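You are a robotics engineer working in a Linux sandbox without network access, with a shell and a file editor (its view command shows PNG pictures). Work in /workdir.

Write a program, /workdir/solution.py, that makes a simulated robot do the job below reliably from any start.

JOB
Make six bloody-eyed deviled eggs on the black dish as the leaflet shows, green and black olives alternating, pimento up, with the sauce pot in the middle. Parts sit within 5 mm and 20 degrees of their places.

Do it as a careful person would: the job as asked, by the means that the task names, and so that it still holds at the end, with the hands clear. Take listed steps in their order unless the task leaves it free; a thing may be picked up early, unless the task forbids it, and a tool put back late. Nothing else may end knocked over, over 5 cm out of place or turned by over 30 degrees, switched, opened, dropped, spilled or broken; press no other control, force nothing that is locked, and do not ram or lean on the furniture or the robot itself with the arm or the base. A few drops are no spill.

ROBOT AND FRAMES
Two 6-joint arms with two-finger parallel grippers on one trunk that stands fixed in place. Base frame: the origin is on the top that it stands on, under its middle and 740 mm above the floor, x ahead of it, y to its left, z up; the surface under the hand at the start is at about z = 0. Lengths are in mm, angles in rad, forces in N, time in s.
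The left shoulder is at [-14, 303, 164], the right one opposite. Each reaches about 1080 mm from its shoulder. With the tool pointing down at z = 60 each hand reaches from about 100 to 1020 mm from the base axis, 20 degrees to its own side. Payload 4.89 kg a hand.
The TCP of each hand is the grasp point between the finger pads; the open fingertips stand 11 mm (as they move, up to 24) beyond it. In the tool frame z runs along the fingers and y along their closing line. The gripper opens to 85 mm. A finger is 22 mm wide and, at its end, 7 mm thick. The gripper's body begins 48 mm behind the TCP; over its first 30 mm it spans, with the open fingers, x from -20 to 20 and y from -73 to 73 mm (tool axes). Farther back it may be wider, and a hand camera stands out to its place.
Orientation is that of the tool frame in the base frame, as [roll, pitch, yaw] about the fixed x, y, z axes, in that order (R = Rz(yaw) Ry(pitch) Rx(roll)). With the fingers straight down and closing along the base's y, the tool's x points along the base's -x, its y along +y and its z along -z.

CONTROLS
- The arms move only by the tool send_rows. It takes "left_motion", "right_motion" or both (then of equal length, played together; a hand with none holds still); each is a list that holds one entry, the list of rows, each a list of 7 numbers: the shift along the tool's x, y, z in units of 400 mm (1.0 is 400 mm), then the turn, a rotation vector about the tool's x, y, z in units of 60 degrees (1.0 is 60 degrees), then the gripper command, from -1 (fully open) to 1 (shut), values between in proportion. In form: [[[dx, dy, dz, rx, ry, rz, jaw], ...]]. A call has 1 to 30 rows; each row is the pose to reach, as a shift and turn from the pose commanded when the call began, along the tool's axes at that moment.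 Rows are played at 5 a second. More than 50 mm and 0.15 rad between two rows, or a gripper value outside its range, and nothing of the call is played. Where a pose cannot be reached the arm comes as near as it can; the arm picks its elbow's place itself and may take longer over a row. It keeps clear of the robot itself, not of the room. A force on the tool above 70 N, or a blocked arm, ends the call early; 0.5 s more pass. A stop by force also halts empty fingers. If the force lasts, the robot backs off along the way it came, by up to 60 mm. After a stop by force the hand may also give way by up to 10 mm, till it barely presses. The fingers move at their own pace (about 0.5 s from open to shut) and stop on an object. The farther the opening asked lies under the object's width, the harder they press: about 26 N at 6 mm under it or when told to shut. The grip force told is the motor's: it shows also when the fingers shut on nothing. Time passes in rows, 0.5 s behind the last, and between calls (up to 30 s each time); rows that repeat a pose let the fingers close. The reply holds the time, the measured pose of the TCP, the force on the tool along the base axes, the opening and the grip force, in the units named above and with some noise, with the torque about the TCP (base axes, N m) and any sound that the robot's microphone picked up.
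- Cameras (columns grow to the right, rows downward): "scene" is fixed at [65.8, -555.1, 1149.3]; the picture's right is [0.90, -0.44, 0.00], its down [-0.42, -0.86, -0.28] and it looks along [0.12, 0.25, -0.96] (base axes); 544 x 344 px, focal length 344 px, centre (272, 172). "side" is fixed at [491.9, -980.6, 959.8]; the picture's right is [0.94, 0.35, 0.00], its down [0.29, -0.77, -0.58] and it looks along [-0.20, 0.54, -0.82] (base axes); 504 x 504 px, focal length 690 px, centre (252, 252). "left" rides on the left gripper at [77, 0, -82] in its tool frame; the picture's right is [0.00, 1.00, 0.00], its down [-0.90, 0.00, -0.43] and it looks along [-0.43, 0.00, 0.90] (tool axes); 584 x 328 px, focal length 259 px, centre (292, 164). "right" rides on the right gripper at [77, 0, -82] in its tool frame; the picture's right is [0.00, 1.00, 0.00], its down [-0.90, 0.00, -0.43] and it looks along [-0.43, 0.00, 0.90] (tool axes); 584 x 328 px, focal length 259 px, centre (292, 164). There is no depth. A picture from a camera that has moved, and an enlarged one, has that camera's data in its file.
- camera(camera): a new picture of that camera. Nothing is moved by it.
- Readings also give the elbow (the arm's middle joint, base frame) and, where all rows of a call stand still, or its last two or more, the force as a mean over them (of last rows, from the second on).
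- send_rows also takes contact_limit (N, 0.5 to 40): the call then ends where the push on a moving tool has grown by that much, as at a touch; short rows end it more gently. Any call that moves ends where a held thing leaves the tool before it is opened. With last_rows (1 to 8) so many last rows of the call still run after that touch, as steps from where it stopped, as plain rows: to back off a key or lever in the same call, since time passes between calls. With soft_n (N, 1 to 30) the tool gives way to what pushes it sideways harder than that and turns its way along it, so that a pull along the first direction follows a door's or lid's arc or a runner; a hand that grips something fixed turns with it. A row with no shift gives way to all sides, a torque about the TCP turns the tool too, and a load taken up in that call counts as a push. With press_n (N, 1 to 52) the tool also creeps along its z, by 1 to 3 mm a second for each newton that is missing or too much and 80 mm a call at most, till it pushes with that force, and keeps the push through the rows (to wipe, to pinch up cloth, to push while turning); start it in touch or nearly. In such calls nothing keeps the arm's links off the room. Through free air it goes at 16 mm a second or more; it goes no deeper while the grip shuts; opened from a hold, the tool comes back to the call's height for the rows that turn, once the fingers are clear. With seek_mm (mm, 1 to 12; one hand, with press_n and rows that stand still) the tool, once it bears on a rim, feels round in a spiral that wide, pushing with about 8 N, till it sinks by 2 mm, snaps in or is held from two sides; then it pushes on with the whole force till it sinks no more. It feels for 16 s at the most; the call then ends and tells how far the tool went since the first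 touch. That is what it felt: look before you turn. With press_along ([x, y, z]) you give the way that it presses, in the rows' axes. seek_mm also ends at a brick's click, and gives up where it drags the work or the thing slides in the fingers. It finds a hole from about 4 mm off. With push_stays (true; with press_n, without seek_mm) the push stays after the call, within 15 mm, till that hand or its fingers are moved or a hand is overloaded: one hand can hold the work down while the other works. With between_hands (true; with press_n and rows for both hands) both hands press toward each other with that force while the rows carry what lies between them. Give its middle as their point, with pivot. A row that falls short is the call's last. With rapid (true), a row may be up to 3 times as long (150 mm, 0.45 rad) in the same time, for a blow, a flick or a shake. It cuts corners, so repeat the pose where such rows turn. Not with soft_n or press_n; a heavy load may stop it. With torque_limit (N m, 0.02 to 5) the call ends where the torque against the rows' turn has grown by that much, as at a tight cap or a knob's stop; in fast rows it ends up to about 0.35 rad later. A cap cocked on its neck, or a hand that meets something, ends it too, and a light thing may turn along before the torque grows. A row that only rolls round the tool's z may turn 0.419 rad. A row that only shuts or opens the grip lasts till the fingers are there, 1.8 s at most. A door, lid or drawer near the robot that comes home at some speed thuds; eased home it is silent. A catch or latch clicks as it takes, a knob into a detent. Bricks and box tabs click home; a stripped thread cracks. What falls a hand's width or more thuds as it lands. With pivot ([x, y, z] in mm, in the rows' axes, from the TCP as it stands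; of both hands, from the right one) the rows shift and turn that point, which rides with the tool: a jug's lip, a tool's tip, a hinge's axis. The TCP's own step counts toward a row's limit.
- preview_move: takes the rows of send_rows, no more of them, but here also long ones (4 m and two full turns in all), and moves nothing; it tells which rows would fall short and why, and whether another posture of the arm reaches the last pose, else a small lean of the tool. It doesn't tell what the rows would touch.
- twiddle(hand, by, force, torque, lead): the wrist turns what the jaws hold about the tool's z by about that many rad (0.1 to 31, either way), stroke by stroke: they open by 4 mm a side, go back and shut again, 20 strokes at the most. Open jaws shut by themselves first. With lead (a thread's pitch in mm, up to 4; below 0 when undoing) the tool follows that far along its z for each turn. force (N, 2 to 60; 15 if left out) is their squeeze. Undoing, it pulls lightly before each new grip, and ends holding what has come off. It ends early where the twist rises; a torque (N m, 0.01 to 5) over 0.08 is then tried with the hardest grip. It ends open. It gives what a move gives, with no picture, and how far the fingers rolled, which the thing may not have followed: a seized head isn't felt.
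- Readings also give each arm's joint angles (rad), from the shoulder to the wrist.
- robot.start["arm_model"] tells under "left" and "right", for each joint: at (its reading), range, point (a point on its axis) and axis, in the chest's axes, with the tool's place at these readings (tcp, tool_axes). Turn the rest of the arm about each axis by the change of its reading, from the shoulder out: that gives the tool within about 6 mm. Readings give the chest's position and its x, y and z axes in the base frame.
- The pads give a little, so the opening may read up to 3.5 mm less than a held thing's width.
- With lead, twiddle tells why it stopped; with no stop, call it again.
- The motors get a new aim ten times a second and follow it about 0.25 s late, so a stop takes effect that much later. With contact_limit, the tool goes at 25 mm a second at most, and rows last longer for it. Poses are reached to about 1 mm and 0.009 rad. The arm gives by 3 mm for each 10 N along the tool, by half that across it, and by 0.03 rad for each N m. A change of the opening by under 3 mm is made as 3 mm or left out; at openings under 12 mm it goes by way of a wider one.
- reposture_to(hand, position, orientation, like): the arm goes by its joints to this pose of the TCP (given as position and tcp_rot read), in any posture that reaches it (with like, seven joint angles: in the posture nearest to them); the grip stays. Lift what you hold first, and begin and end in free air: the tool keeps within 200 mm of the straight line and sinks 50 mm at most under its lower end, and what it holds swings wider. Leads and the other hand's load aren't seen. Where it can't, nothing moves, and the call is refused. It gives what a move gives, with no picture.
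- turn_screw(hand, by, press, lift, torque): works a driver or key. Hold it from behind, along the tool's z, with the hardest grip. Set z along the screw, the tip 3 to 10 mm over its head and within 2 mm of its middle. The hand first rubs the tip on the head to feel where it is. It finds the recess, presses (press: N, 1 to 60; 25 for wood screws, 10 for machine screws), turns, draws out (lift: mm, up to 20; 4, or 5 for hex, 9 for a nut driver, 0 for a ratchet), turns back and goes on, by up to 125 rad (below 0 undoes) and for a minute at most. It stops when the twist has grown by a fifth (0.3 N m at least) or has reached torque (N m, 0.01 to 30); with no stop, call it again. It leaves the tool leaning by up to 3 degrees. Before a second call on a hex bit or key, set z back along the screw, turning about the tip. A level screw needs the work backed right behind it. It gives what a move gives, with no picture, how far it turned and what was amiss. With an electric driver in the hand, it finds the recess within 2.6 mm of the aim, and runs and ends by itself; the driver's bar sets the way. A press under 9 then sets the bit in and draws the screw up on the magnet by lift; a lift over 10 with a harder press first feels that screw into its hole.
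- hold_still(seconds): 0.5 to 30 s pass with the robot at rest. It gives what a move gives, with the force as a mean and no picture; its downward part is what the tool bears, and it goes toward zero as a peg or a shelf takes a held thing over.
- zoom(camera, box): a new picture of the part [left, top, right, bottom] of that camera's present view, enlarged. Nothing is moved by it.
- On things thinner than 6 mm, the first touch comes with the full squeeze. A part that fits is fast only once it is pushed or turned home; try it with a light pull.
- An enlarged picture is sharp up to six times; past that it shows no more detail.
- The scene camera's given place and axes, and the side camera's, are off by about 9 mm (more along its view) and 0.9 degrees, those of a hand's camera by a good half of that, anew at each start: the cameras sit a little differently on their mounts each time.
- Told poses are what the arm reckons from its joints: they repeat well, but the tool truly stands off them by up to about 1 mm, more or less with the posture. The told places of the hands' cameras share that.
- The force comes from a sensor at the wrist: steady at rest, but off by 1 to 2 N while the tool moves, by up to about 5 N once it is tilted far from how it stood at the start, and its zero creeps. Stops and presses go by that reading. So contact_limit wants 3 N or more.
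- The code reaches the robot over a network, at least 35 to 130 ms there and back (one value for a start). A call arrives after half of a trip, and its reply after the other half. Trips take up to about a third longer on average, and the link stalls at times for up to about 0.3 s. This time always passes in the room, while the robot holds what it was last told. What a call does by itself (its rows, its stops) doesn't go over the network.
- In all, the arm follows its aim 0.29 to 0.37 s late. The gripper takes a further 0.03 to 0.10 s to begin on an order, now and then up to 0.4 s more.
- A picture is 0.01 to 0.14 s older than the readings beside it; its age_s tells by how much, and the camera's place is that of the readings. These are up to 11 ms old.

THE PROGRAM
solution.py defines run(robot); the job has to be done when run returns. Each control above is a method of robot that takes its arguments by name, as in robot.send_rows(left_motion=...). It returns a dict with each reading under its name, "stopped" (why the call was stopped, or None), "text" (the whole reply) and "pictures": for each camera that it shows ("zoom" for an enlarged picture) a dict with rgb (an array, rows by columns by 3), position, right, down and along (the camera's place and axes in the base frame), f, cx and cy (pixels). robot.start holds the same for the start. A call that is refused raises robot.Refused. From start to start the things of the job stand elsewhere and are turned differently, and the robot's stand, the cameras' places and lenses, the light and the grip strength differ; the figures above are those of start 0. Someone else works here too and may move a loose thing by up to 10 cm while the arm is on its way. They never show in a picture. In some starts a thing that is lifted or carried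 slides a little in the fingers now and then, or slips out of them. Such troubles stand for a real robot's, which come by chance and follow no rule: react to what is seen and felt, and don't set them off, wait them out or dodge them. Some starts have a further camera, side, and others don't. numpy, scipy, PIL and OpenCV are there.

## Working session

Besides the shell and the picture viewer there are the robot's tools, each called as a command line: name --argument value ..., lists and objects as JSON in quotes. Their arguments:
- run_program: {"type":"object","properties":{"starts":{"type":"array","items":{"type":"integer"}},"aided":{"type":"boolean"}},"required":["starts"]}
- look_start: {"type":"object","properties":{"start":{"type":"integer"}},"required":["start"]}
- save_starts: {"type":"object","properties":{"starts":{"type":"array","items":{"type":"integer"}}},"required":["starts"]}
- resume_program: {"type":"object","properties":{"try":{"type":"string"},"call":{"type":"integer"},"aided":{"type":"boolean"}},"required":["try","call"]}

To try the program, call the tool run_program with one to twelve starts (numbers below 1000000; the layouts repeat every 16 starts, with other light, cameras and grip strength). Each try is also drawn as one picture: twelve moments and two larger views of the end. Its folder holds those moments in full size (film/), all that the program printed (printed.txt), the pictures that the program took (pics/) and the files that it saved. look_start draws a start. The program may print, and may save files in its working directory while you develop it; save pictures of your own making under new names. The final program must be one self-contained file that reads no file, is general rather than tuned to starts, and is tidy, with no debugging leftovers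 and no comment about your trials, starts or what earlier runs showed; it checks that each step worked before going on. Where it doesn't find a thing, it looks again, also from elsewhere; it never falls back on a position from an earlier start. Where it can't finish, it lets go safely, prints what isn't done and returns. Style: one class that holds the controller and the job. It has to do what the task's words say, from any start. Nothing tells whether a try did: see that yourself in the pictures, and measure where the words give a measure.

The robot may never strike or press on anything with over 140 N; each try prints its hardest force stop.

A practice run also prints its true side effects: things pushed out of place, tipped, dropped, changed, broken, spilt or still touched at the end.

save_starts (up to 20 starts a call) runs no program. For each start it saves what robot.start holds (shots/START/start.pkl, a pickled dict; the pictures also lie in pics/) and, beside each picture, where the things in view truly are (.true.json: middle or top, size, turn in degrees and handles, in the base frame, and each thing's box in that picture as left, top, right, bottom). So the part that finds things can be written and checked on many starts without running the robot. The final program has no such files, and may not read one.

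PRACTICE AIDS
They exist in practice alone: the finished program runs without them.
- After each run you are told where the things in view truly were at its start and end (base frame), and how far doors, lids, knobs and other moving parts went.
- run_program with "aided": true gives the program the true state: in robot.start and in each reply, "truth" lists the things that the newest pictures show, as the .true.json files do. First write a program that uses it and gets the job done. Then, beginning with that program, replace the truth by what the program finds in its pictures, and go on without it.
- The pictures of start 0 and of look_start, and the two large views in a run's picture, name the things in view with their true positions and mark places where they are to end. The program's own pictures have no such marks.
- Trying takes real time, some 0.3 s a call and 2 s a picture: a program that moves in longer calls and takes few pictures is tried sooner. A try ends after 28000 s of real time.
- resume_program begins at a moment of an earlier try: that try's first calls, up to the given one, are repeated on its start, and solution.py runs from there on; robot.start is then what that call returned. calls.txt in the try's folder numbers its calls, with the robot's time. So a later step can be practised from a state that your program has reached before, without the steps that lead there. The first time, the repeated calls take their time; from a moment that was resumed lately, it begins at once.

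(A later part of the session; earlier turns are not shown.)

```bash
cd /workdir && wc -l src/*.py && cat src/a_head.py && cat src/d_arm.py
```

```text
   93 src/a_head.py
  366 src/b_vision.py
   96 src/c_things.py
  205 src/d_arm.py
  742 src/e_job.py
   21 src/y_tip.py
   80 src/z_dev.py
 1603 total
"""Six bloody-eyed deviled eggs on the black dish, made with the right hand.

Lengths are in mm and angles in rad. A pose is a 4 x 4 matrix in the base frame. The frame of a
part lies in the middle of its top face, z up; that of an egg has x along its long axis.
"""
import contextlib
import functools
import itertools
from collections import namedtuple
from types import SimpleNamespace

import cv2
import numpy as np
from scipy import ndimage
from scipy.optimize import least_squares
from scipy.spatial import cKDTree
from scipy.spatial.transform import Rotation

UP = np.array([0.0, 0.0, 1.0])


# ---------------------------------------------------------------------------- poses

def pose(position=(0, 0, 0), rotation=None):
    result = np.eye(4)
    result[:3, 3] = position
    if rotation is not None:
        result[:3, :3] = rotation
    return result


def shift(x=0.0, y=0.0, z=0.0):
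    return pose((x, y, z))


def turn(x=0.0, y=0.0, z=0.0):
    return twist((0, 0, 0, x, y, z))


def twist(six):
    """The pose of a shift and a rotation vector."""
    return pose(six[:3], cv2.Rodrigues(np.array(six[3:], float))[0])


def untwist(frame):
    return np.r_[frame[:3, 3], Rotation.from_matrix(frame[:3, :3]).as_rotvec()]


def inverse(frame):
    return pose(-frame[:3, 3] @ frame[:3, :3], frame[:3, :3].T)


def carry(frame, points):
    return np.asarray(points, float) @ frame[:3, :3].T + frame[:3, 3]


def unit(vectors):
    return vectors / np.linalg.norm(vectors, axis=-1, keepdims=True)


def heading(frame):
    return np.arctan2(frame[1, 0], frame[0, 0])


def slant(frame):
    """The angle between a frame's z and the vertical."""
    return np.arccos(np.clip(frame[2, 2], -1, 1))


def has_fallen(frame):
    return slant(frame) > 0.6


def levelled(frame):
    return pose(frame[:3, 3]) @ turn(z=heading(frame))


def gap(a, b):
    """The level distance between two poses."""
    return np.linalg.norm(a[:2, 3] - b[:2, 3])


def angle_between(a, b):
    return np.arccos(np.clip((np.sum(a[:3, :3] * b[:3, :3]) - 1) / 2, -1, 1))


def downward(yaw, lean):
    """A tool that points down. At yaw 0 its camera is on the -x side; a lean lifts that side."""
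    return turn(z=yaw) @ turn(y=np.pi + lean)


def ramp(value, zero_at, one_at):
    return np.clip((value - zero_at) / (one_at - zero_at), 0, 1)


# ---------------------------------------------------------------------------- the right arm

SHOULDER = np.array([60.0, -420.0, 164.0])
UPPER_ARM, FOREARM, SIDE_STEP, WRIST, HAND = 425, 392, 134, 100, 242
LINK_RADIUS = 55
WIDE_OPEN = 85
ROW_UNITS = np.array([400, 400, 400, np.pi / 3, np.pi / 3, np.pi / 3])
ROOMY = 25
SELF_MARGINS = np.array([35, 35, 35, 35, 35, 14])

LEFT_PARKING = (400, 520, 420)

# What the robot keeps its distance from, as rows of balls (the middle and the radius of each):
# the camera mast with the upper part of the parked left arm, and the right arm's own base.
TALL = np.vstack([np.linspace((-12, 0, 118, 10), (-255, 0, 905, 24), 40),
                  np.linspace((143, 315, 164, 60), (26, 222, 562, 60), 10)])
ARM_BASE = np.linspace((60, -420, 0, 76), (60, -420, 164, 68), 9)

# Points on the mast's foot and on the plate over it.
MAST_FOOT = np.vstack([oval(r, r, 48) + z * UP for r, z in ((53, 10), (53, 30), (53, 50), (45, 70), (40, 85))]
                      + [np.mgrid[-110:79:24j, -29:29:9j, 86:110:3j].reshape(3, -1).T])


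def wrap(angle):
    return (angle + np.pi) % (2 * np.pi) - np.pi


def radius(frame):
    return np.linalg.norm(frame[:2, 3] - SHOULDER[:2])


def bearing(point):
    return np.arctan2(point[1] - SHOULDER[1], point[0] - SHOULDER[0])


def fingertip(opening):
    """How far the fingers reach beyond the TCP."""
    return 24 - 57.15 * (1 - np.sqrt(1 - ((opening / 2 - 5.2) / 57.15) ** 2))


def hand_boxes(opening):
    """The half of the hand on the tool's +y side, as low and high corners of boxes.

    The pad comes first, the camera last.
    """
    pad, tip = opening / 2, fingertip(opening)
    return np.array([((-11, pad, tip - 38), (11, pad + 7.5, tip)),
                     ((-14, pad + 2, tip - 42), (14, pad + 16, tip - 17)),
                     ((-21, pad - 5, tip - 64), (21, pad + 32, tip - 36)),
                     ((-24, 0, -100), (24, 77, -48)),
                     ((-44, 0, -160), (44, 48, -72)),
                     ((44, 0, -128), (112, 28, -66))])


def corners(boxes):
    """The corners of such boxes and of their mirror images."""
    half = np.where(np.indices((2, 2, 2)).reshape(3, 8).T, boxes[:, 1:], boxes[:, :1])
    return np.vstack([half, half * (1, -1, 1)])


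def distances(tool, boxes, points):
    """How far each point is from each such box or its mirror image."""
    local = carry(inverse(tool), points)[:, None]
    local[..., 1] = np.abs(local[..., 1])
    return np.linalg.norm(np.maximum(np.maximum(boxes[:, 0] - local, local - boxes[:, 1]), 0), axis=2)


def posture(tool):
    """How the arm stands, elbow up, with the TCP at a pose; None where it cannot.

    Gives the turn of its base, the roll of its hand, how much nearer to itself the robot would let
    it come, and points along its outer links.
    """
    wrist = tool[:3, 3] - HAND * tool[:3, 2]
    reach = np.linalg.norm((wrist - SHOULDER)[:2])
    if reach < SIDE_STEP + 40:
        return None
    swing = bearing(wrist) - np.arcsin(SIDE_STEP / reach)
    out, side = turn(z=swing)[:3, :2].T
    axis = unit(np.cross(tool[:3, 2], side))
    knuckle = wrist - WRIST * axis
    ahead, high = (knuckle - SHOULDER) @ out, knuckle[2] - SHOULDER[2]
    cosine = (ahead ** 2 + high ** 2 - UPPER_ARM ** 2 - FOREARM ** 2) / (2 * UPPER_ARM * FOREARM)
    roll = np.arctan2(tool[:3, 0] @ np.cross(axis, tool[:3, 2]), -tool[:3, 0] @ axis)
    if not -0.925 < cosine < 0.95 or max(abs(roll), abs(swing)) > 2.95 or abs(tool[:3, 2] @ side) > 0.9:
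        return None
    bend = np.arccos(cosine)
    lift = np.arctan2(ahead, high) - np.arctan2(FOREARM * np.sin(bend), UPPER_ARM + FOREARM * cosine)
    elbow = SHOULDER + UPPER_ARM * (np.sin(lift) * out + np.cos(lift) * UP)
    upper_arm = np.vstack([SHOULDER + SIDE_STEP / 2 * side, elbow,
                           np.linspace(SHOULDER, elbow, 18) + SIDE_STEP * side])
    body = np.vstack([TALL, ARM_BASE, np.c_[upper_arm, np.full(len(upper_arm), LINK_RADIUS)]])
    from_hand = distances(tool, hand_boxes(WIDE_OPEN), body[:, :3]) - body[:, 3:] - SELF_MARGINS
    links = [(wrist + 70 * tool[:3, 2], wrist - 10 * tool[:3, 2]), (wrist, knuckle),
             (knuckle, knuckle - 145 * side), (knuckle - SIDE_STEP * side, elbow)]
    spine = np.vstack([np.linspace(first, last, 8) for first, last in links])
    from_links = np.linalg.norm(np.vstack([upper_arm, spine])[:, None] - TALL[:, :3], axis=2) - TALL[:, 3]
    spare = min(from_hand.min(), from_links.min() - LINK_RADIUS - SELF_MARGINS[0])
    return SimpleNamespace(swing=swing, roll=roll, spare=spare, spine=spine) if spare > 0 else None


def clearance(tool, boxes, obstacles, wall, working=False):
    """The least distance, up to ROOMY, from hand and arm to the obstacles, the table and the wall.

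    A working hand may come close to whatever lies under its fingertips.
    """
    arm = posture(tool)
    if arm is None:
        return -ROOMY
    hand = carry(tool, corners(boxes)).reshape(-1, 3)
    low, high = hand.min(axis=0), hand.max(axis=0)
    bulk = carry(tool, corners(boxes[3:6]))[..., 2].min()
    room = min(ROOMY, wall - high[0], (ROOMY if working else 1) * low[2], bulk - 11)
    extent = np.linalg.norm(high - low) / 2 + ROOMY
    near = obstacles.data[obstacles.query_ball_point((low + high) / 2, extent)]
    floor = low - (ROOMY, ROOMY, 0.5 if working else ROOMY)
    near = near[np.all((near > floor) & (near < high + ROOMY), axis=1)]
    room = distances(tool, boxes, near).min(initial=room)
    apart = obstacles.query(arm.spine, distance_upper_bound=LINK_RADIUS + ROOMY)[0].min()
    return min(room, min(apart, wall - arm.spine[:, 0].max(), arm.spine[:, 2].min()) - LINK_RADIUS)


def sweep(start, goal, step):
    """Poses up to step apart that lead from start to goal, swinging round the shoulder."""
    def polar(tool):
        yaw = np.arctan2(-tool[0, 1], tool[1, 1])
        arm = posture(tool)
        about = arm.swing - arm.roll if arm else bearing(tool[:3, 3]) - 0.6
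        lean = untwist(inverse(downward(yaw, 0)) @ tool)[3:]
        return np.r_[bearing(tool[:3, 3]), radius(tool), tool[2, 3], about + wrap(yaw - about), lean]

    first, last = polar(start), polar(goal)
    change = last - first
    length = np.linalg.norm((change[0] * max(first[1], last[1]), change[1], change[2]))
    angle = abs(change[3]) + np.linalg.norm(change[4:])
    count = int(max(length / step, angle / min(0.14, step / 100))) + 1
    return [shift(*SHOULDER[:2]) @ shift(r * np.cos(a), r * np.sin(a), z) @ downward(yaw, 0) @ turn(*lean)
            for a, r, z, yaw, *lean in np.linspace(first, last, count + 1)[1:]]


def detours(start, goal):
    """The corners of ways from start to goal: straight, then ever higher, also by the open middle."""
    def over(tool, z):
        return shift(z=z - tool[2, 3]) @ tool

    def in_the_open(tool, z):
        angle = bearing(tool[:3, 3])
        return (shift(*SHOULDER[:2]) @ turn(z=min(angle, 0.85)) @ shift(360, 0, z)
                @ turn(z=-angle) @ pose(rotation=tool[:3, :3]))

    yield [start, goal]
    heights = max(start[2, 3], goal[2, 3]) + np.array([0, 30, 80, 160, 280])
    for z in heights:
        yield [start, over(start, z), over(goal, z), goal]
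        yield [start, over(start, z), in_the_open(start, z), in_the_open(goal, z), over(goal, z), goal]
    for z in heights[1:]:
        yield [start, in_the_open(start, z), in_the_open(goal, z), goal]


def grips(kind):
    """The ways to hold a part: the tool in the part's frame, the width and a cost."""
    length, width, _ = kind.size
    result = []
    for angle, lean, less in itertools.product(
            np.arange(0, 360, 15), (0, 9, -9, 18, -18, 26, -26, 33, -33, 40, -40), (0, 3)):
        angle, lean = np.radians(angle), np.radians(lean)
        across = np.hypot(length * np.sin(angle), width * np.cos(angle))
        aside = 5 * np.clip(lean / 0.35, -1, 1)
        margin = (kind.depth - less - kind.contact - (11 - abs(aside)) * np.sin(abs(lean))) / np.cos(lean)
        cost = 2 * abs(lean) + 0.5 * less
        if length > width:
            cost += 0.3 * np.sin(angle) ** 2 + 2.5 * np.sqrt(abs(np.sin(2 * angle)))
        if margin > 2:
            tool = (shift(z=-kind.contact) @ downward(angle, lean)
                    @ shift(aside, 0, margin - fingertip(across)))
            result.append(SimpleNamespace(tool=tool, width=across, cost=cost,
                                          family=(lean, less, angle if length > width else 0)))
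    return result


def needs_righting(part):
    """Whether a part has to be stood up before it can be placed; an egg half rights itself."""
    return part.kind is not EGG and has_fallen(part.pose)


def fallen_grips(kind, frame):
    """The ways to hold a part that has fallen over; the nearer from its top, the less they cost."""
    x, y, z = carry(frame, -kind.contact * UP)
    z = max(z + kind.contact - 1, carry(frame, kind.body)[:, 2].min() + kind.depth + 1.5)
    as_upright = inverse(frame) @ shift(x, y, z) @ turn(z=np.arctan2(frame[1, 2], frame[0, 2]))
    result = grips(kind)
    for grip in result:
        grip.tool = as_upright @ grip.tool
        grip.cost = 0.5 * grip.cost + 5 * np.arccos(-grip.tool[2, 2])
    return [grip for grip in result if abs(grip.tool[2, 1]) < 0.1]


def righting(part, opening):
    """The tool pose that sets a held part down on the origin, as nearly upright as the hand can."""
    tool = downward(0, np.clip(np.arctan2(part.hold[0, 2], -part.hold[2, 2]), -0.58, 0.75))
    pads = carry(tool, corners(hand_boxes(opening)[:1]))[..., 2].min()
    under = min(carry(tool @ part.hold, part.kind.body)[:, 2].min(), pads - 1)
    return shift(*-middle_of(part.kind, tool @ part.hold)[:2], -under) @ tool
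```

```bash
cd /workdir && cat src/e_job.py
```

```text
# ---------------------------------------------------------------------------- the job

HOVER = 45
MOST_SETBACKS, MOST_SURVEYS = 24, 6
TABLE_MIDDLE, TABLE_RADIUS = np.array([330.0, -250.0]), 650

# From where the table is surveyed: the TCP, the yaw and the lean.
STATIONS = ([((500, y, 470), 0, 0) for y in (-620, -290, 40)]
            + [((490, y, 340), 0, 0.25) for y in (140, -130, -400, -670)]
            + [(SHOULDER + (360 * np.cos(a), 360 * np.sin(a), 156), a, 0.5)
               for a in np.radians((-75, -35, 5, 45, 83))]
            + [((250, 150, 330), 0.7, 0.25)])

# From where the camera is calibrated: distance, yaw from the bearing, lean and the aim's side.
CALIBRATION = [(260, 0, 0.7, 0), (240, -1.2, 0.5, 0.4), (330, -2.2, -0.1, -0.4), (240, 0, 0.3, 0.6),
               (240, 0, 0.3, -0.6), (200, 0, 0.5, 0), (250, 1.2, 0.5, -0.4), (330, 2.2, -0.1, 0.4)]


def leaflet():
    """The places on the dish, in the order in which they are filled: one list for each step."""
    def places(kind, colour, supports):
        return [SimpleNamespace(kind=kind, colour=colour, below=below, part=None,
                                frame=below.frame @ shift(z=kind.rise)) for below in supports]

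    hollows = [SimpleNamespace(frame=frame, part=None) for frame in WELLS + [pose()]]
    eggs = places(EGG, "", hollows[:6])
    yolks = places(YOLK, "", eggs)
    return [eggs, yolks, places(OLIVE, "green", yolks[::2]), places(OLIVE, "black", yolks[1::2]),
            places(POT, "", hollows[6:])]


class DeviledEggMaker:
    """Surveys the table, then puts the parts on the dish one by one.

    A step that does not go as planned raises RuntimeError; the job then looks again and goes on.
    """

    def __init__(self, robot):
        self.robot = robot
        self.reading = robot.start
        self.opening = WIDE_OPEN
        first = make_view(robot.start["pictures"]["right"], self.tool(), [])
        self.camera = inverse(first.tool) @ first.told
        self.focal, self.frame_size = first.f, np.array(first.size)
        self.mount = pose()
        self.cloud = np.zeros((0, 3))
        self.wall = 650
        self.surveys = 0
        self.dish = None
        self.steps = leaflet()
        self.places = [place for step in self.steps for place in step]
        self.loose = []
        self.clearings = []
        self.mirages = []
        self.held = None
        self.last_seen = None
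        self.failed_poses = []

    # ------------------------------------------------------------------------ what is known

    def tool(self, hand="right"):
        return pose(self.reading[hand + "_position"],
                    Rotation.from_euler("xyz", self.reading[hand + "_tcp_rot"]).as_matrix())

    def parts(self):
        return self.loose + [place.part for place in self.places if place.part]

    def missing(self, kind):
        """How many parts of a kind are not accounted for."""
        known = self.parts() + [self.held] * bool(self.held)
        return sum(place.kind is kind for place in self.places) - sum(part.kind is kind for part in known)

    def strike(self, part):
        """Takes a part off the list of loose ones."""
        self.loose = [other for other in self.loose if other is not part]

    def obstacles(self, *left_out):
        points = [MAST_FOOT, self.cloud]
        points += [carry(part.pose, part.kind.body) for part in self.parts()
                   if not any(part is other for other in left_out)]
        if self.dish is not None:
            points += [carry(self.dish, oval(r, r, r)) for r in range(DISH_RADIUS, 0, -12)]
        return cKDTree(np.vstack(points))

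    def boxes(self):
        """The hand as it is now, with what it holds."""
        if not self.held:
            return hand_boxes(self.opening)
        points = carry(self.held.hold, self.held.kind.body)
        return np.vstack([hand_boxes(self.opening), [(points.min(axis=0), points.max(axis=0))]])

    def distrust(self, tool):
        """How much a pose is like those at which something has gone wrong."""
        return sum(ramp(gap(tool, other), 50, 0) * ramp(angle_between(tool, other), 0.7, 0)
                   for other in self.failed_poses)

    def is_free(self, tool, obstacles):
        return self.distrust(tool) < 0.2 and clearance(tool, self.boxes(), obstacles, self.wall) > 15

    def sits(self, place, frame):
        """Whether a part at a pose is well within what its place allows.

        An olive's lean shows best by how far its pimento stands off the middle of the yolk.
        """
        error = inverse(self.dish @ place.frame) @ frame
        if place.kind is OLIVE:
            straight = gap(frame, place.below.part.pose) < 3 and slant(error) < 0.5
        else:
            straight = np.hypot(slant(error), np.sin(heading(error)) * (place.kind is EGG)) < 0.22
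        return straight and np.linalg.norm(error[:3, 3]) < 4

    # ------------------------------------------------------------------------ moving

    def fail_at(self, tool, reason):
        self.failed_poses.append(tool)
        raise RuntimeError(reason)

    def play(self, path, hand="right", **options):
        """Plays poses as rows, till they end or are stopped."""
        jaw = 1 - 2 * float(self.opening) / WIDE_OPEN
        for first in range(0, len(path), 20):
            back = inverse(self.tool(hand))
            rows = [(untwist(back @ row) / ROW_UNITS).tolist() + [jaw] for row in path[first:first + 20]]
            self.reading = self.robot.send_rows(**{hand + "_motion": [rows]}, **options)
            if self.held and self.reading["right_grasp_force"] < 0.7:
                self.lose_hold()
            if self.reading["stopped"]:
                return

    def follow(self, path):
        goal = path[-1]
        self.play(path + [goal])
        if np.linalg.norm((goal - self.tool())[:3, 3]) > 4 or angle_between(goal, self.tool()) > 0.04:
            self.fail_at(goal, f"the hand did not arrive ({self.reading['stopped']})")

    def move(self, goal, step=25):
        self.follow(sweep(self.tool(), goal, step))

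    def rise(self, height):
        self.play(sweep(self.tool(), shift(z=height) @ self.tool(), 25))

    def lower(self, goal, step):
        """Goes to goal, but stops at a touch; gives how far short it stopped."""
        self.play(sweep(self.tool(), goal, step), contact_limit=3.5)
        return np.linalg.norm((goal - self.tool())[:3, 3])

    def set_opening(self, opening):
        self.opening = min(opening, WIDE_OPEN)
        self.play([self.tool()] * 3)

    def route(self, goal):
        """The first way to goal that keeps well clear of everything; None if there is none."""
        start, boxes, obstacles = self.tool(), self.boxes(), self.obstacles()
        ends = [(end[:3, 3], clearance(end, boxes, obstacles, self.wall)) for end in (start, goal)]

        def lack(row):
            wanted = min(18, *(room - 2 + 0.1 * np.linalg.norm(row[:3, 3] - end) for end, room in ends))
            return wanted - clearance(row, boxes, obstacles, self.wall)

        best = (np.inf, None)
        for way in detours(start, goal):
            path = []
            for here, there in zip(way, way[1:]):
                if not np.allclose(here, there):
                    path += sweep(here, there, 30 if self.held else 40) + [there]
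            worst = max(map(lack, path or [goal]))
            if worst < best[0]:
                best = (worst, path[:-1] or [goal])
            if best[0] <= 0:
                break
        return best[1] if best[0] <= 10 else None

    def travel(self, goal):
        self.follow(self.route(goal) or self.fail_at(goal, "there is no clear way"))

    def make_room(self):
        """Lifts both hands and takes the left one out of the way."""
        left = self.tool("left")
        stops = [left[:3, 3], (left[0, 3] - 30, left[1, 3], max(left[2, 3], 380)), LEFT_PARKING]
        path = []
        for here, there in zip(stops, stops[1:]):
            count = int(np.linalg.norm(np.subtract(there, here)) / 40) + 2
            path += [pose(point, left[:3, :3]) for point in np.linspace(here, there, count)]
        self.play(path, "left")
        if gap(self.tool("left"), path[-1]) > 50:
            raise RuntimeError("the left hand is in the way")
        self.rise(max(380 - self.tool()[2, 3], 0))

    # ------------------------------------------------------------------------ looking

    def picture(self, point=None, span=None, past_load=True):
        """The right camera's view, or as much of it as shows span mm round a point."""
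        tool = self.tool()
        hidden = list(corners(hand_boxes(self.reading["right_opening"])[:3]))
        if self.held and past_load:
            hidden.append(carry(self.held.hold, self.held.kind.body))
        if point is None:
            picture = self.robot.camera(camera="right")["pictures"]["right"]
        else:
            x, y, depth = carry(inverse(tool @ self.camera @ self.mount), point)
            size = self.frame_size * np.clip(span * self.focal / depth / self.frame_size[1], 0.25, 1)
            corner = (self.frame_size - size) / 2 + np.array([x, y]) * self.focal / depth
            corner = np.clip(corner, 0, self.frame_size - size)
            box = np.round(np.r_[corner, corner + size]).astype(int).tolist()
            picture = self.robot.zoom(camera="right", box=box)["pictures"]["zoom"]
        return mount_view(make_view(picture, tool, hidden), self.mount)

    def aimed(self, point, distance, yaw, lean, side=0.0):
        """The tool pose from which the camera sees a point clear of the fingers."""
        camera = downward(bearing(point) + yaw, lean) @ self.camera
        ray = camera[:3, :3] @ unit(np.array([side, -0.15, 1]))
        return pose(point - distance * ray, camera[:3, :3]) @ inverse(self.camera)

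    def stereo_pair(self, tool, baseline, obstacles):
        """Two pictures from either side of a pose; None if there is no room for that."""
        left, right = tool @ shift(y=-baseline / 2), tool @ shift(y=baseline / 2)
        if not (self.is_free(left, obstacles) and self.is_free(right, obstacles)):
            return None
        backwards = gap(self.tool(), right) < gap(self.tool(), left)
        path = self.route(right if backwards else left)
        if not path:
            return None
        self.follow(path)
        first = self.picture()
        self.move(left if backwards else right)
        return (self.picture(), first) if backwards else (first, self.picture())

    def look_round(self, point, distance):
        """Stereo pairs of a point from two different sides, with nothing in the way."""
        obstacles, pairs, options = self.obstacles(), [], []
        for further, *aim in itertools.product(
                (1, 1.3, 1.7), (0, -0.6, 0.6, -1.3, 1.3, -2.1), (0, 0.2, 0.45, 0.7), (0, -0.3, 0.3)):
            tool = self.aimed(point, further * distance, *aim)
            eye = (tool @ self.camera)[:3, 3]
            room = obstacles.query(np.linspace(point, eye, 12)[4:], distance_upper_bound=30)[0].min()
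            options.append((3 * further * distance + 20 * max(30 - room, 0), tool, unit(eye - point)))
        while options and len(pairs) < 2:
            now, pair = self.tool(), None
            options.sort(key=lambda option: option[0] + 0.2 * gap(now, option[1])
                         + 100 * angle_between(now, option[1]))
            while options and not pair:
                _, tool, side = options.pop(0)
                pair = self.stereo_pair(tool, 0.17 * distance, obstacles)
            if pair:
                pairs.append(pair)
                options = [option for option in options if option[2] @ side < 0.92]
        if not pairs:
            raise RuntimeError("there is no room to look")
        return pairs

    def survey(self):
        """Takes a stereo pair at each station, keeping clear of what the earlier ones showed.

        Each further survey is made from a little elsewhere.
        """
        offset = min(self.surveys, 1) * carry(turn(z=2.4 * self.surveys), (45, 0, 15))
        self.surveys += 1
        self.set_opening(WIDE_OPEN)
        pairs = []
        for position, yaw, lean in STATIONS:
            obstacles = self.obstacles()
            for rise in (0, 80, 160):
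                tool = pose(position + offset + rise * UP) @ downward(yaw, lean)
                pair = self.stereo_pair(tool, 50, obstacles)
                if pair:
                    pairs.append(pair)
                    self.cloud = np.vstack([self.cloud, columns([standing_points(pair)])])
                    break
        return pairs

    def map_obstacles(self, pairs, middle, reach):
        """Adds what the pairs show near middle, apart from dish and parts, to the obstacles."""
        new = columns([standing_points(pair) for pair in pairs])
        self.cloud = np.vstack([self.cloud, new[np.linalg.norm(new[:, :2] - middle, axis=1) < reach]])
        self.clear_cloud(self.dish, DISH_RADIUS + 6, np.inf)
        self.clear_cloud(pose(), 88, np.inf)
        for part in self.parts():
            self.note(part)

    def clear_cloud(self, frame, reach, top):
        beside = np.linalg.norm(self.cloud[:, :2] - frame[:2, 3], axis=1) > reach
        self.cloud = self.cloud[beside | (self.cloud[:, 2] > top)]

    def note(self, part):
        """Takes a part out of the unknown obstacles; the room reaches at least to behind it."""
        self.clear_cloud(part.pose, part.kind.size[0] / 2 + 9, part.pose[2, 3] + 40)
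        self.wall = max(self.wall, part.pose[0, 3] + 85)

    def calibrate(self, views):
        """Finds how the camera sits on its mount, from how yolks and olives look from all sides."""
        things = [(kind, frame) for kind in (YOLK, OLIVE) for _, frame
                  in self.identify(views, kind, True, TABLE_MIDDLE, TABLE_RADIUS)[:6]]
        if len(things) < 4:
            raise RuntimeError("the tray is not to be seen")
        middle = np.median([frame[:3, 3] for _, frame in things], axis=0)
        obstacles, close = self.obstacles(), []
        for aim in CALIBRATION:
            tool = self.aimed(middle, *aim)
            path = self.is_free(tool, obstacles) and self.route(tool)
            if path:
                self.follow(path)
                close.append(self.picture(middle, 200))
        for _ in range(2):
            sightings = []
            for (number, (kind, frame)), view in itertools.product(enumerate(things), close + views[::2]):
                spots = spot(view, kind.patterns[0], kind.size[2] + 4, frame[:2, 3], 18)
                if spots:
                    start = max(spots, key=lambda entry: entry[0])[1]
                    found, agreed = fit([view], kind.outlines, start, (5, 5, 3, 1e-3, 1e-3, 1e-3))
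                    if agreed > 0.5:
                        sightings.append((view, number, project(view, found[:3, 3])))
            if len(sightings) < 25:
                raise RuntimeError("too little is seen to calibrate the camera")
< truncated lines 316-417 >
...ver(views, TABLE_MIDDLE, TABLE_RADIUS)
        self.cloud = self.cloud[:0]
        self.map_obstacles(pairs, TABLE_MIDDLE, TABLE_RADIUS + 150)

    def search(self, frame):
        """Looks for missing parts round where one was last."""
        point = np.r_[frame[:2, 3], 20]
        for distance in (270, 380):
            if any(map(self.missing, KINDS)):
                self.discover(singly(self.look_round(point, distance)), point[:2], 0.7 * distance, frame)

    def examine(self, part):
        """Measures a loose part from close by, and what stands round it; gives the pictures."""
        pairs = self.look_round(part.pose[:3, 3], 170)
        frame, agreed = measure(singly(pairs), part.kind, part.pose, 0.85)
        if agreed < max(part.kind.least, 0.58):
            self.mirages.append(part.pose)
            self.lose_sight(part)
        part.pose = part.anchor = frame
        part.colour = colour_of(singly(pairs), part.kind, frame)
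        self.map_obstacles(pairs, frame[:2, 3], 100)
        return singly(pairs)

    def verify(self, place):
        """Looks closely at the top part of a place; it is loose again unless it sits right."""
        part, place.part = place.part, None
        self.loose.append(part)
        self.examine(part)
        self.book(place, part)

    def book(self, place, part):
        if part.colour != place.colour or not self.sits(place, part.pose):
            raise RuntimeError(f"the {part.kind.name} does not sit right")
        self.strike(part)
        part.seat, place.part = inverse(self.dish) @ part.pose, part

    def lose_sight(self, part, reason="is not where it was"):
        """Forgets a part, so that it is looked for anew."""
        self.strike(part)
        self.last_seen = part.anchor
        raise RuntimeError(f"the {part.kind.name} {reason}")

    def lose_hold(self):
        part, self.held = self.held, None
        self.last_seen = self.tool()
        raise RuntimeError(f"the {part.kind.name} slipped out")

    # ------------------------------------------------------------------------ planning

    def burden(self, tool, opening, obstacles):
        """How awkward it is to work at a pose; infinite where it is not possible."""
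        arm = posture(tool)
        if arm is None or posture(shift(z=HOVER + 5) @ tool) is None:
            return np.inf
        room = clearance(tool, hand_boxes(opening), obstacles, self.wall, working=True)
        if room < 2.5:
            return np.inf
        return (0.12 * abs(arm.roll + 0.4) + 2 * ramp(room, 12, 2) ** 2 + 0.5 * ramp(arm.spare, 6, 0)
                + 3 * self.distrust(tool))

    def best_setting(self, kind, seat, held_by, width, obstacles):
        """How best to turn a part on its seat, with the tool at held_by: the burden and the angle."""
        angles = (0, np.pi) if kind is EGG else np.radians(np.arange(0, 360, 15))
        return min((self.burden(seat @ turn(z=angle) @ held_by, width + 8, obstacles), angle)
                   for angle in angles)

    def best_grip(self, part, place):
        """The grip that suits both taking a part and setting it in a place: its cost and itself."""
        here, there = self.obstacles(part), self.obstacles(part, place.below.part)
        seat, settings, best, fallen = self.dish @ place.frame, {}, (np.inf, None), needs_righting(part)
        ways = fallen_grips(part.kind, part.pose) if fallen else grips(part.kind)
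        for grip in sorted(ways, key=lambda grip: grip.cost):
            if grip.cost >= best[0]:
                break
            if not fallen and grip.family not in settings:
                settings[grip.family], _ = self.best_setting(part.kind, seat, grip.tool, grip.width, there)
            cost = grip.cost + settings.get(grip.family, 0)
            if cost < best[0]:
                cost += self.burden(part.pose @ grip.tool, grip.width + 11, here)
                best = min(best, (cost, grip), key=lambda entry: entry[0])
        return best

    def plan_grip(self, part, place):
        """The best grip; failing that, one that feels its way through the doubtful points near the part."""
        for reach, top in ((0, 0), (60, 30), (45, 100)):
            self.clear_cloud(part.pose, reach, top)
            _, grip = self.best_grip(part, place)
            if grip:
                return grip
        return self.lose_sight(part, "cannot be gripped")

    def choose(self, place):
        """The loose part for a place: one that lies on the dish, else a handy one near the arm."""
        fitting = [part for part in self.loose if part.kind is place.kind and part.colour == place.colour]
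        fitting.sort(key=lambda part: radius(part.pose))
        stray = [part for part in fitting if gap(part.pose, self.dish) < DISH_RADIUS]
        if stray or len(fitting) < 2:
            return (stray + fitting + [None])[0]
        if place.kind is EGG:
            return min(fitting, key=lambda part: self.best_grip(part, place)[0])
        return next((part for part in fitting if self.best_grip(part, place)[1]), fitting[0])

    def next_place(self):
        """The empty place of the earliest step that is nearest to the arm."""
        for step in self.steps:
            empty = [place for place in step if not place.part]
            if empty:
                return min(empty, key=lambda place: radius(self.dish @ place.frame))
        return None

    def before(self, tool):
        """A pose over a working pose, from which the camera sees past the held part."""
        obstacles, behind = self.obstacles(), unit(tool[:3, 0] * (1, 1, 0))
        for back, rise in ((32, HOVER), (32, 70), (15, 70), (15, 110), (0, 110)):
            over = pose(rise * UP - back * behind) @ tool
            if self.is_free(over, obstacles):
                return over
        return shift(z=HOVER) @ tool

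    # ------------------------------------------------------------------------ handling

    def pick(self, part, grip, views):
        kind = part.kind
        self.opening = grip.width + 11
        tool = part.pose @ grip.tool
        away = unit(UP - tool[:3, 1] * tool[2, 1])
        self.travel(pose(HOVER * away) @ tool)
        view = self.picture(part.pose[:3, 3], kind.size[0] + 30)
        refit = functools.partial(fit, outlines=kind.outlines, start=part.pose,
                                  slack=(2, 2, 2, 1e-3, 1e-3, 0.1), reaches=(2, 1.2, 1))
        if refit([view])[1] < 0.45:
            self.failed_poses.append(tool)
            self.lose_sight(part)
        part.pose, _ = refit(views + [view])
        tool = part.pose @ grip.tool
        self.move(pose((kind.depth + 7) * away) @ tool)
        if self.lower(tool, 3.5) > 3:
            self.fail_at(tool, f"the fingers met something at the {kind.name}")
        self.squeeze(kind, grip.width)
        self.strike(part)
        part.hold, part.width = inverse(self.tool()) @ part.pose, grip.width
        part.hold[1, 3] = 0
        self.held = part
        if slant(part.pose) < 0.05 and gap(part.pose, self.dish) > DISH_RADIUS:
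            self.clearings.append(part.pose[:3, 3] - kind.size[2] * UP)
        self.move(shift(z=HOVER) @ self.tool(), 15)

    def squeeze(self, kind, width):
        """Shuts the fingers no harder than it takes to hold soft food."""
        opening = width - kind.squeeze
        for _ in range(5):
            self.set_opening(opening)
            force = self.reading["right_grasp_force"]
            if force > 2.9:
                return
            opening -= min((4.4 - force) / 4, 0.9)
            self.set_opening(width + 4)
        raise RuntimeError(f"the fingers found no {kind.name}")

    def check_hold(self):
        """Measures how the part lies between the fingers, in which it may have slid down or tipped."""
        part, tool = self.held, self.tool()
        frame, outlines, slack = tool @ part.hold, part.kind.outlines, (0.6, 0.6, 2, 0.1, 0.1, 0.1)
        view = self.picture(frame[:3, 3], part.kind.size[0] + 30, past_load=False)
        starts = [pose(frame[:3, 3] - drop * UP) @ turn(*tip * tool[:3, 1]) @ pose(rotation=frame[:3, :3])
                  for drop, tip in itertools.product((0, 3, 6, 9), (0, -0.3, 0.3))]
        frame, agreed = fit([view], outlines, frame, slack)
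        frame, agreed = best_fit([view], outlines, starts, slack, 0.85, (frame, agreed + 0.1))
        if agreed > 0.6:
            part.hold = inverse(tool) @ frame

    def check_seat(self, place):
        """The pose that the held part is to have in its place; None if the hand had to go and look."""
        view, support = self.picture(), place.below.part
        if not self.track_dish([view]):
            return None
        seat = self.dish @ place.frame
        if support:
            outlines = support.kind.outlines
            frame, agreed = fit([view], outlines, support.pose, (2, 2, 0.3, 0.02, 0.02, 0.05))
            if agreed > 0.5:
                support.pose, support.seat = frame, inverse(self.dish) @ frame
            elif not support.doubted:
                support.doubted = True
                self.verify(place.below)
                return None
            seat[:2, 3] = support.pose[:2, 3]
        return seat

    def set_down(self, place):
        part = self.held
        for _ in range(4):
            seat, obstacles = self.dish @ place.frame, self.obstacles(place.below.part)
            burden, angle = self.best_setting(part.kind, seat, inverse(part.hold), part.width, obstacles)
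            if burden == np.inf:
                break
            self.travel(self.before(seat @ turn(z=angle) @ inverse(part.hold)))
            self.check_hold()
            seat = self.check_seat(place)
            if seat is not None:
                tool = seat @ turn(z=angle) @ inverse(part.hold)
                self.move(shift(z=30) @ tool)
                if self.sink(tool) < 3:
                    return self.release()
                self.failed_poses.append(tool)
                self.rise(HOVER)
        raise RuntimeError(f"the {part.kind.name} cannot be brought to its place")

    def stand_up(self):
        """Turns the held part towards upright and sets it down where another part has stood.

        If that leaves it lying, there should be room to take it from the other side next.
        """
        part, obstacles, best = self.held, self.obstacles(), (np.inf, None)
        setting = righting(part, self.opening)
        for clearing in self.clearings:
            if obstacles.query(clearing + 10 * UP)[0] > part.kind.size[0] / 2 + 12:
                tools = [pose(clearing) @ turn(z=k * np.pi / 10) @ setting for k in range(20)]
                costs = np.array([self.burden(tool, part.width + 8, obstacles) for tool in tools])
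                costs += np.roll(costs, 10).clip(0, 4) * (slant(setting @ part.hold) > 0.4)
                costs += gap(tools[0], part.pose) / 500
                best = min(best, (costs.min(), tools[costs.argmin()]), key=lambda entry: entry[0])
        if best[0] == np.inf:
            raise RuntimeError(f"there is no room to stand the {part.kind.name} up")
        self.put_down(best[1])

    def put_down(self, tool):
        self.travel(shift(z=HOVER) @ tool)
        self.sink(tool)
        self.release()

    def sink(self, tool):
        self.move(shift(z=13) @ tool)
        return self.lower(shift(z=0.3) @ tool, 1.6)

    def release(self):
        part, self.held = self.held, None
        part.pose = part.anchor = self.tool() @ part.hold
        part.doubted = False
        self.loose.append(part)
        self.set_opening(part.width + 8)
        self.rise(70)

    def confirm(self, place, part):
        """Books a part as done if it sits in its place; if not, it stays loose."""
        kind = part.kind
        view = self.picture(part.pose[:3, 3], kind.size[0] + 40)
        frame, agreed = fit([view], kind.outlines, part.pose, (3, 3, 1, 0.1, 0.1, 0.1))
        if agreed > 0.72 and self.sits(place, frame):
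            part.pose = frame
        else:
            self.examine(part)
        self.book(place, part)

    def fill(self, place):
        part = self.choose(place)
        if part is None:
            for other in [other for other in self.loose if other.kind is place.kind]:
                self.examine(other)
            if self.missing(place.kind):
                self.take_stock()
            raise RuntimeError(f"no {place.kind.name} was at hand")
        views = self.examine(part)
        if part.colour != place.colour:
            raise RuntimeError(f"the {part.kind.name} is not {place.colour}")
        self.pick(part, self.plan_grip(part, place), views)
        if needs_righting(part):
            self.stand_up()
        else:
            self.set_down(place)
            self.confirm(place, part)

    def inspect(self):
        """Looks the finished dish over: olives that sit right bear out what is under them."""
        views = singly(self.look_round(self.dish[:3, 3] + 20 * UP, 220))
        self.track_dish(views)
        for place in self.places:
            if place.kind is OLIVE or place.kind is POT:
                frame, agreed = measure(views, place.kind, place.part.pose, 0.6)
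                if agreed < 0.6 or not self.sits(place, frame):
                    self.verify(place)

    def recover(self):
        """Puts back what the hand holds, lifts it, and looks for what has gone astray."""
        if self.held:
            self.put_down(self.held.pose @ inverse(self.held.hold))
        elif self.tool()[2, 3] < 75:
            self.set_opening(self.opening + 8)
            self.rise(60)
        if self.last_seen is not None:
            frame, self.last_seen = self.last_seen, None
            self.search(frame)

    def withdraw(self):
        """Sets down what the hand still holds right where it is, and lifts the hand clear."""
        if self.held:
            drop = (self.tool() @ self.held.hold)[2, 3] - self.held.kind.size[2]
            self.lower(shift(z=-drop) @ self.tool(), 4)
            self.release()
        self.rise(max(250 - self.tool()[2, 3], 0))

    def make(self):
        for setbacks in range(MOST_SETBACKS):
            if self.surveys > MOST_SURVEYS:
                break
            try:
                if setbacks:
                    self.recover()
                if self.dish is None:
                    self.make_room()
                    self.take_stock()
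                while self.next_place():
                    self.fill(self.next_place())
                self.inspect()
                break
            except (RuntimeError, self.robot.Refused) as trouble:
                print("Setback:", trouble)
        with contextlib.suppress(RuntimeError, self.robot.Refused):
            self.withdraw()
        for place in self.places:
            if not place.part:
                print("Not done: a place lacks its", f"{place.colour} {place.kind.name}".strip())


def run(robot):
    DeviledEggMaker(robot).make()
```

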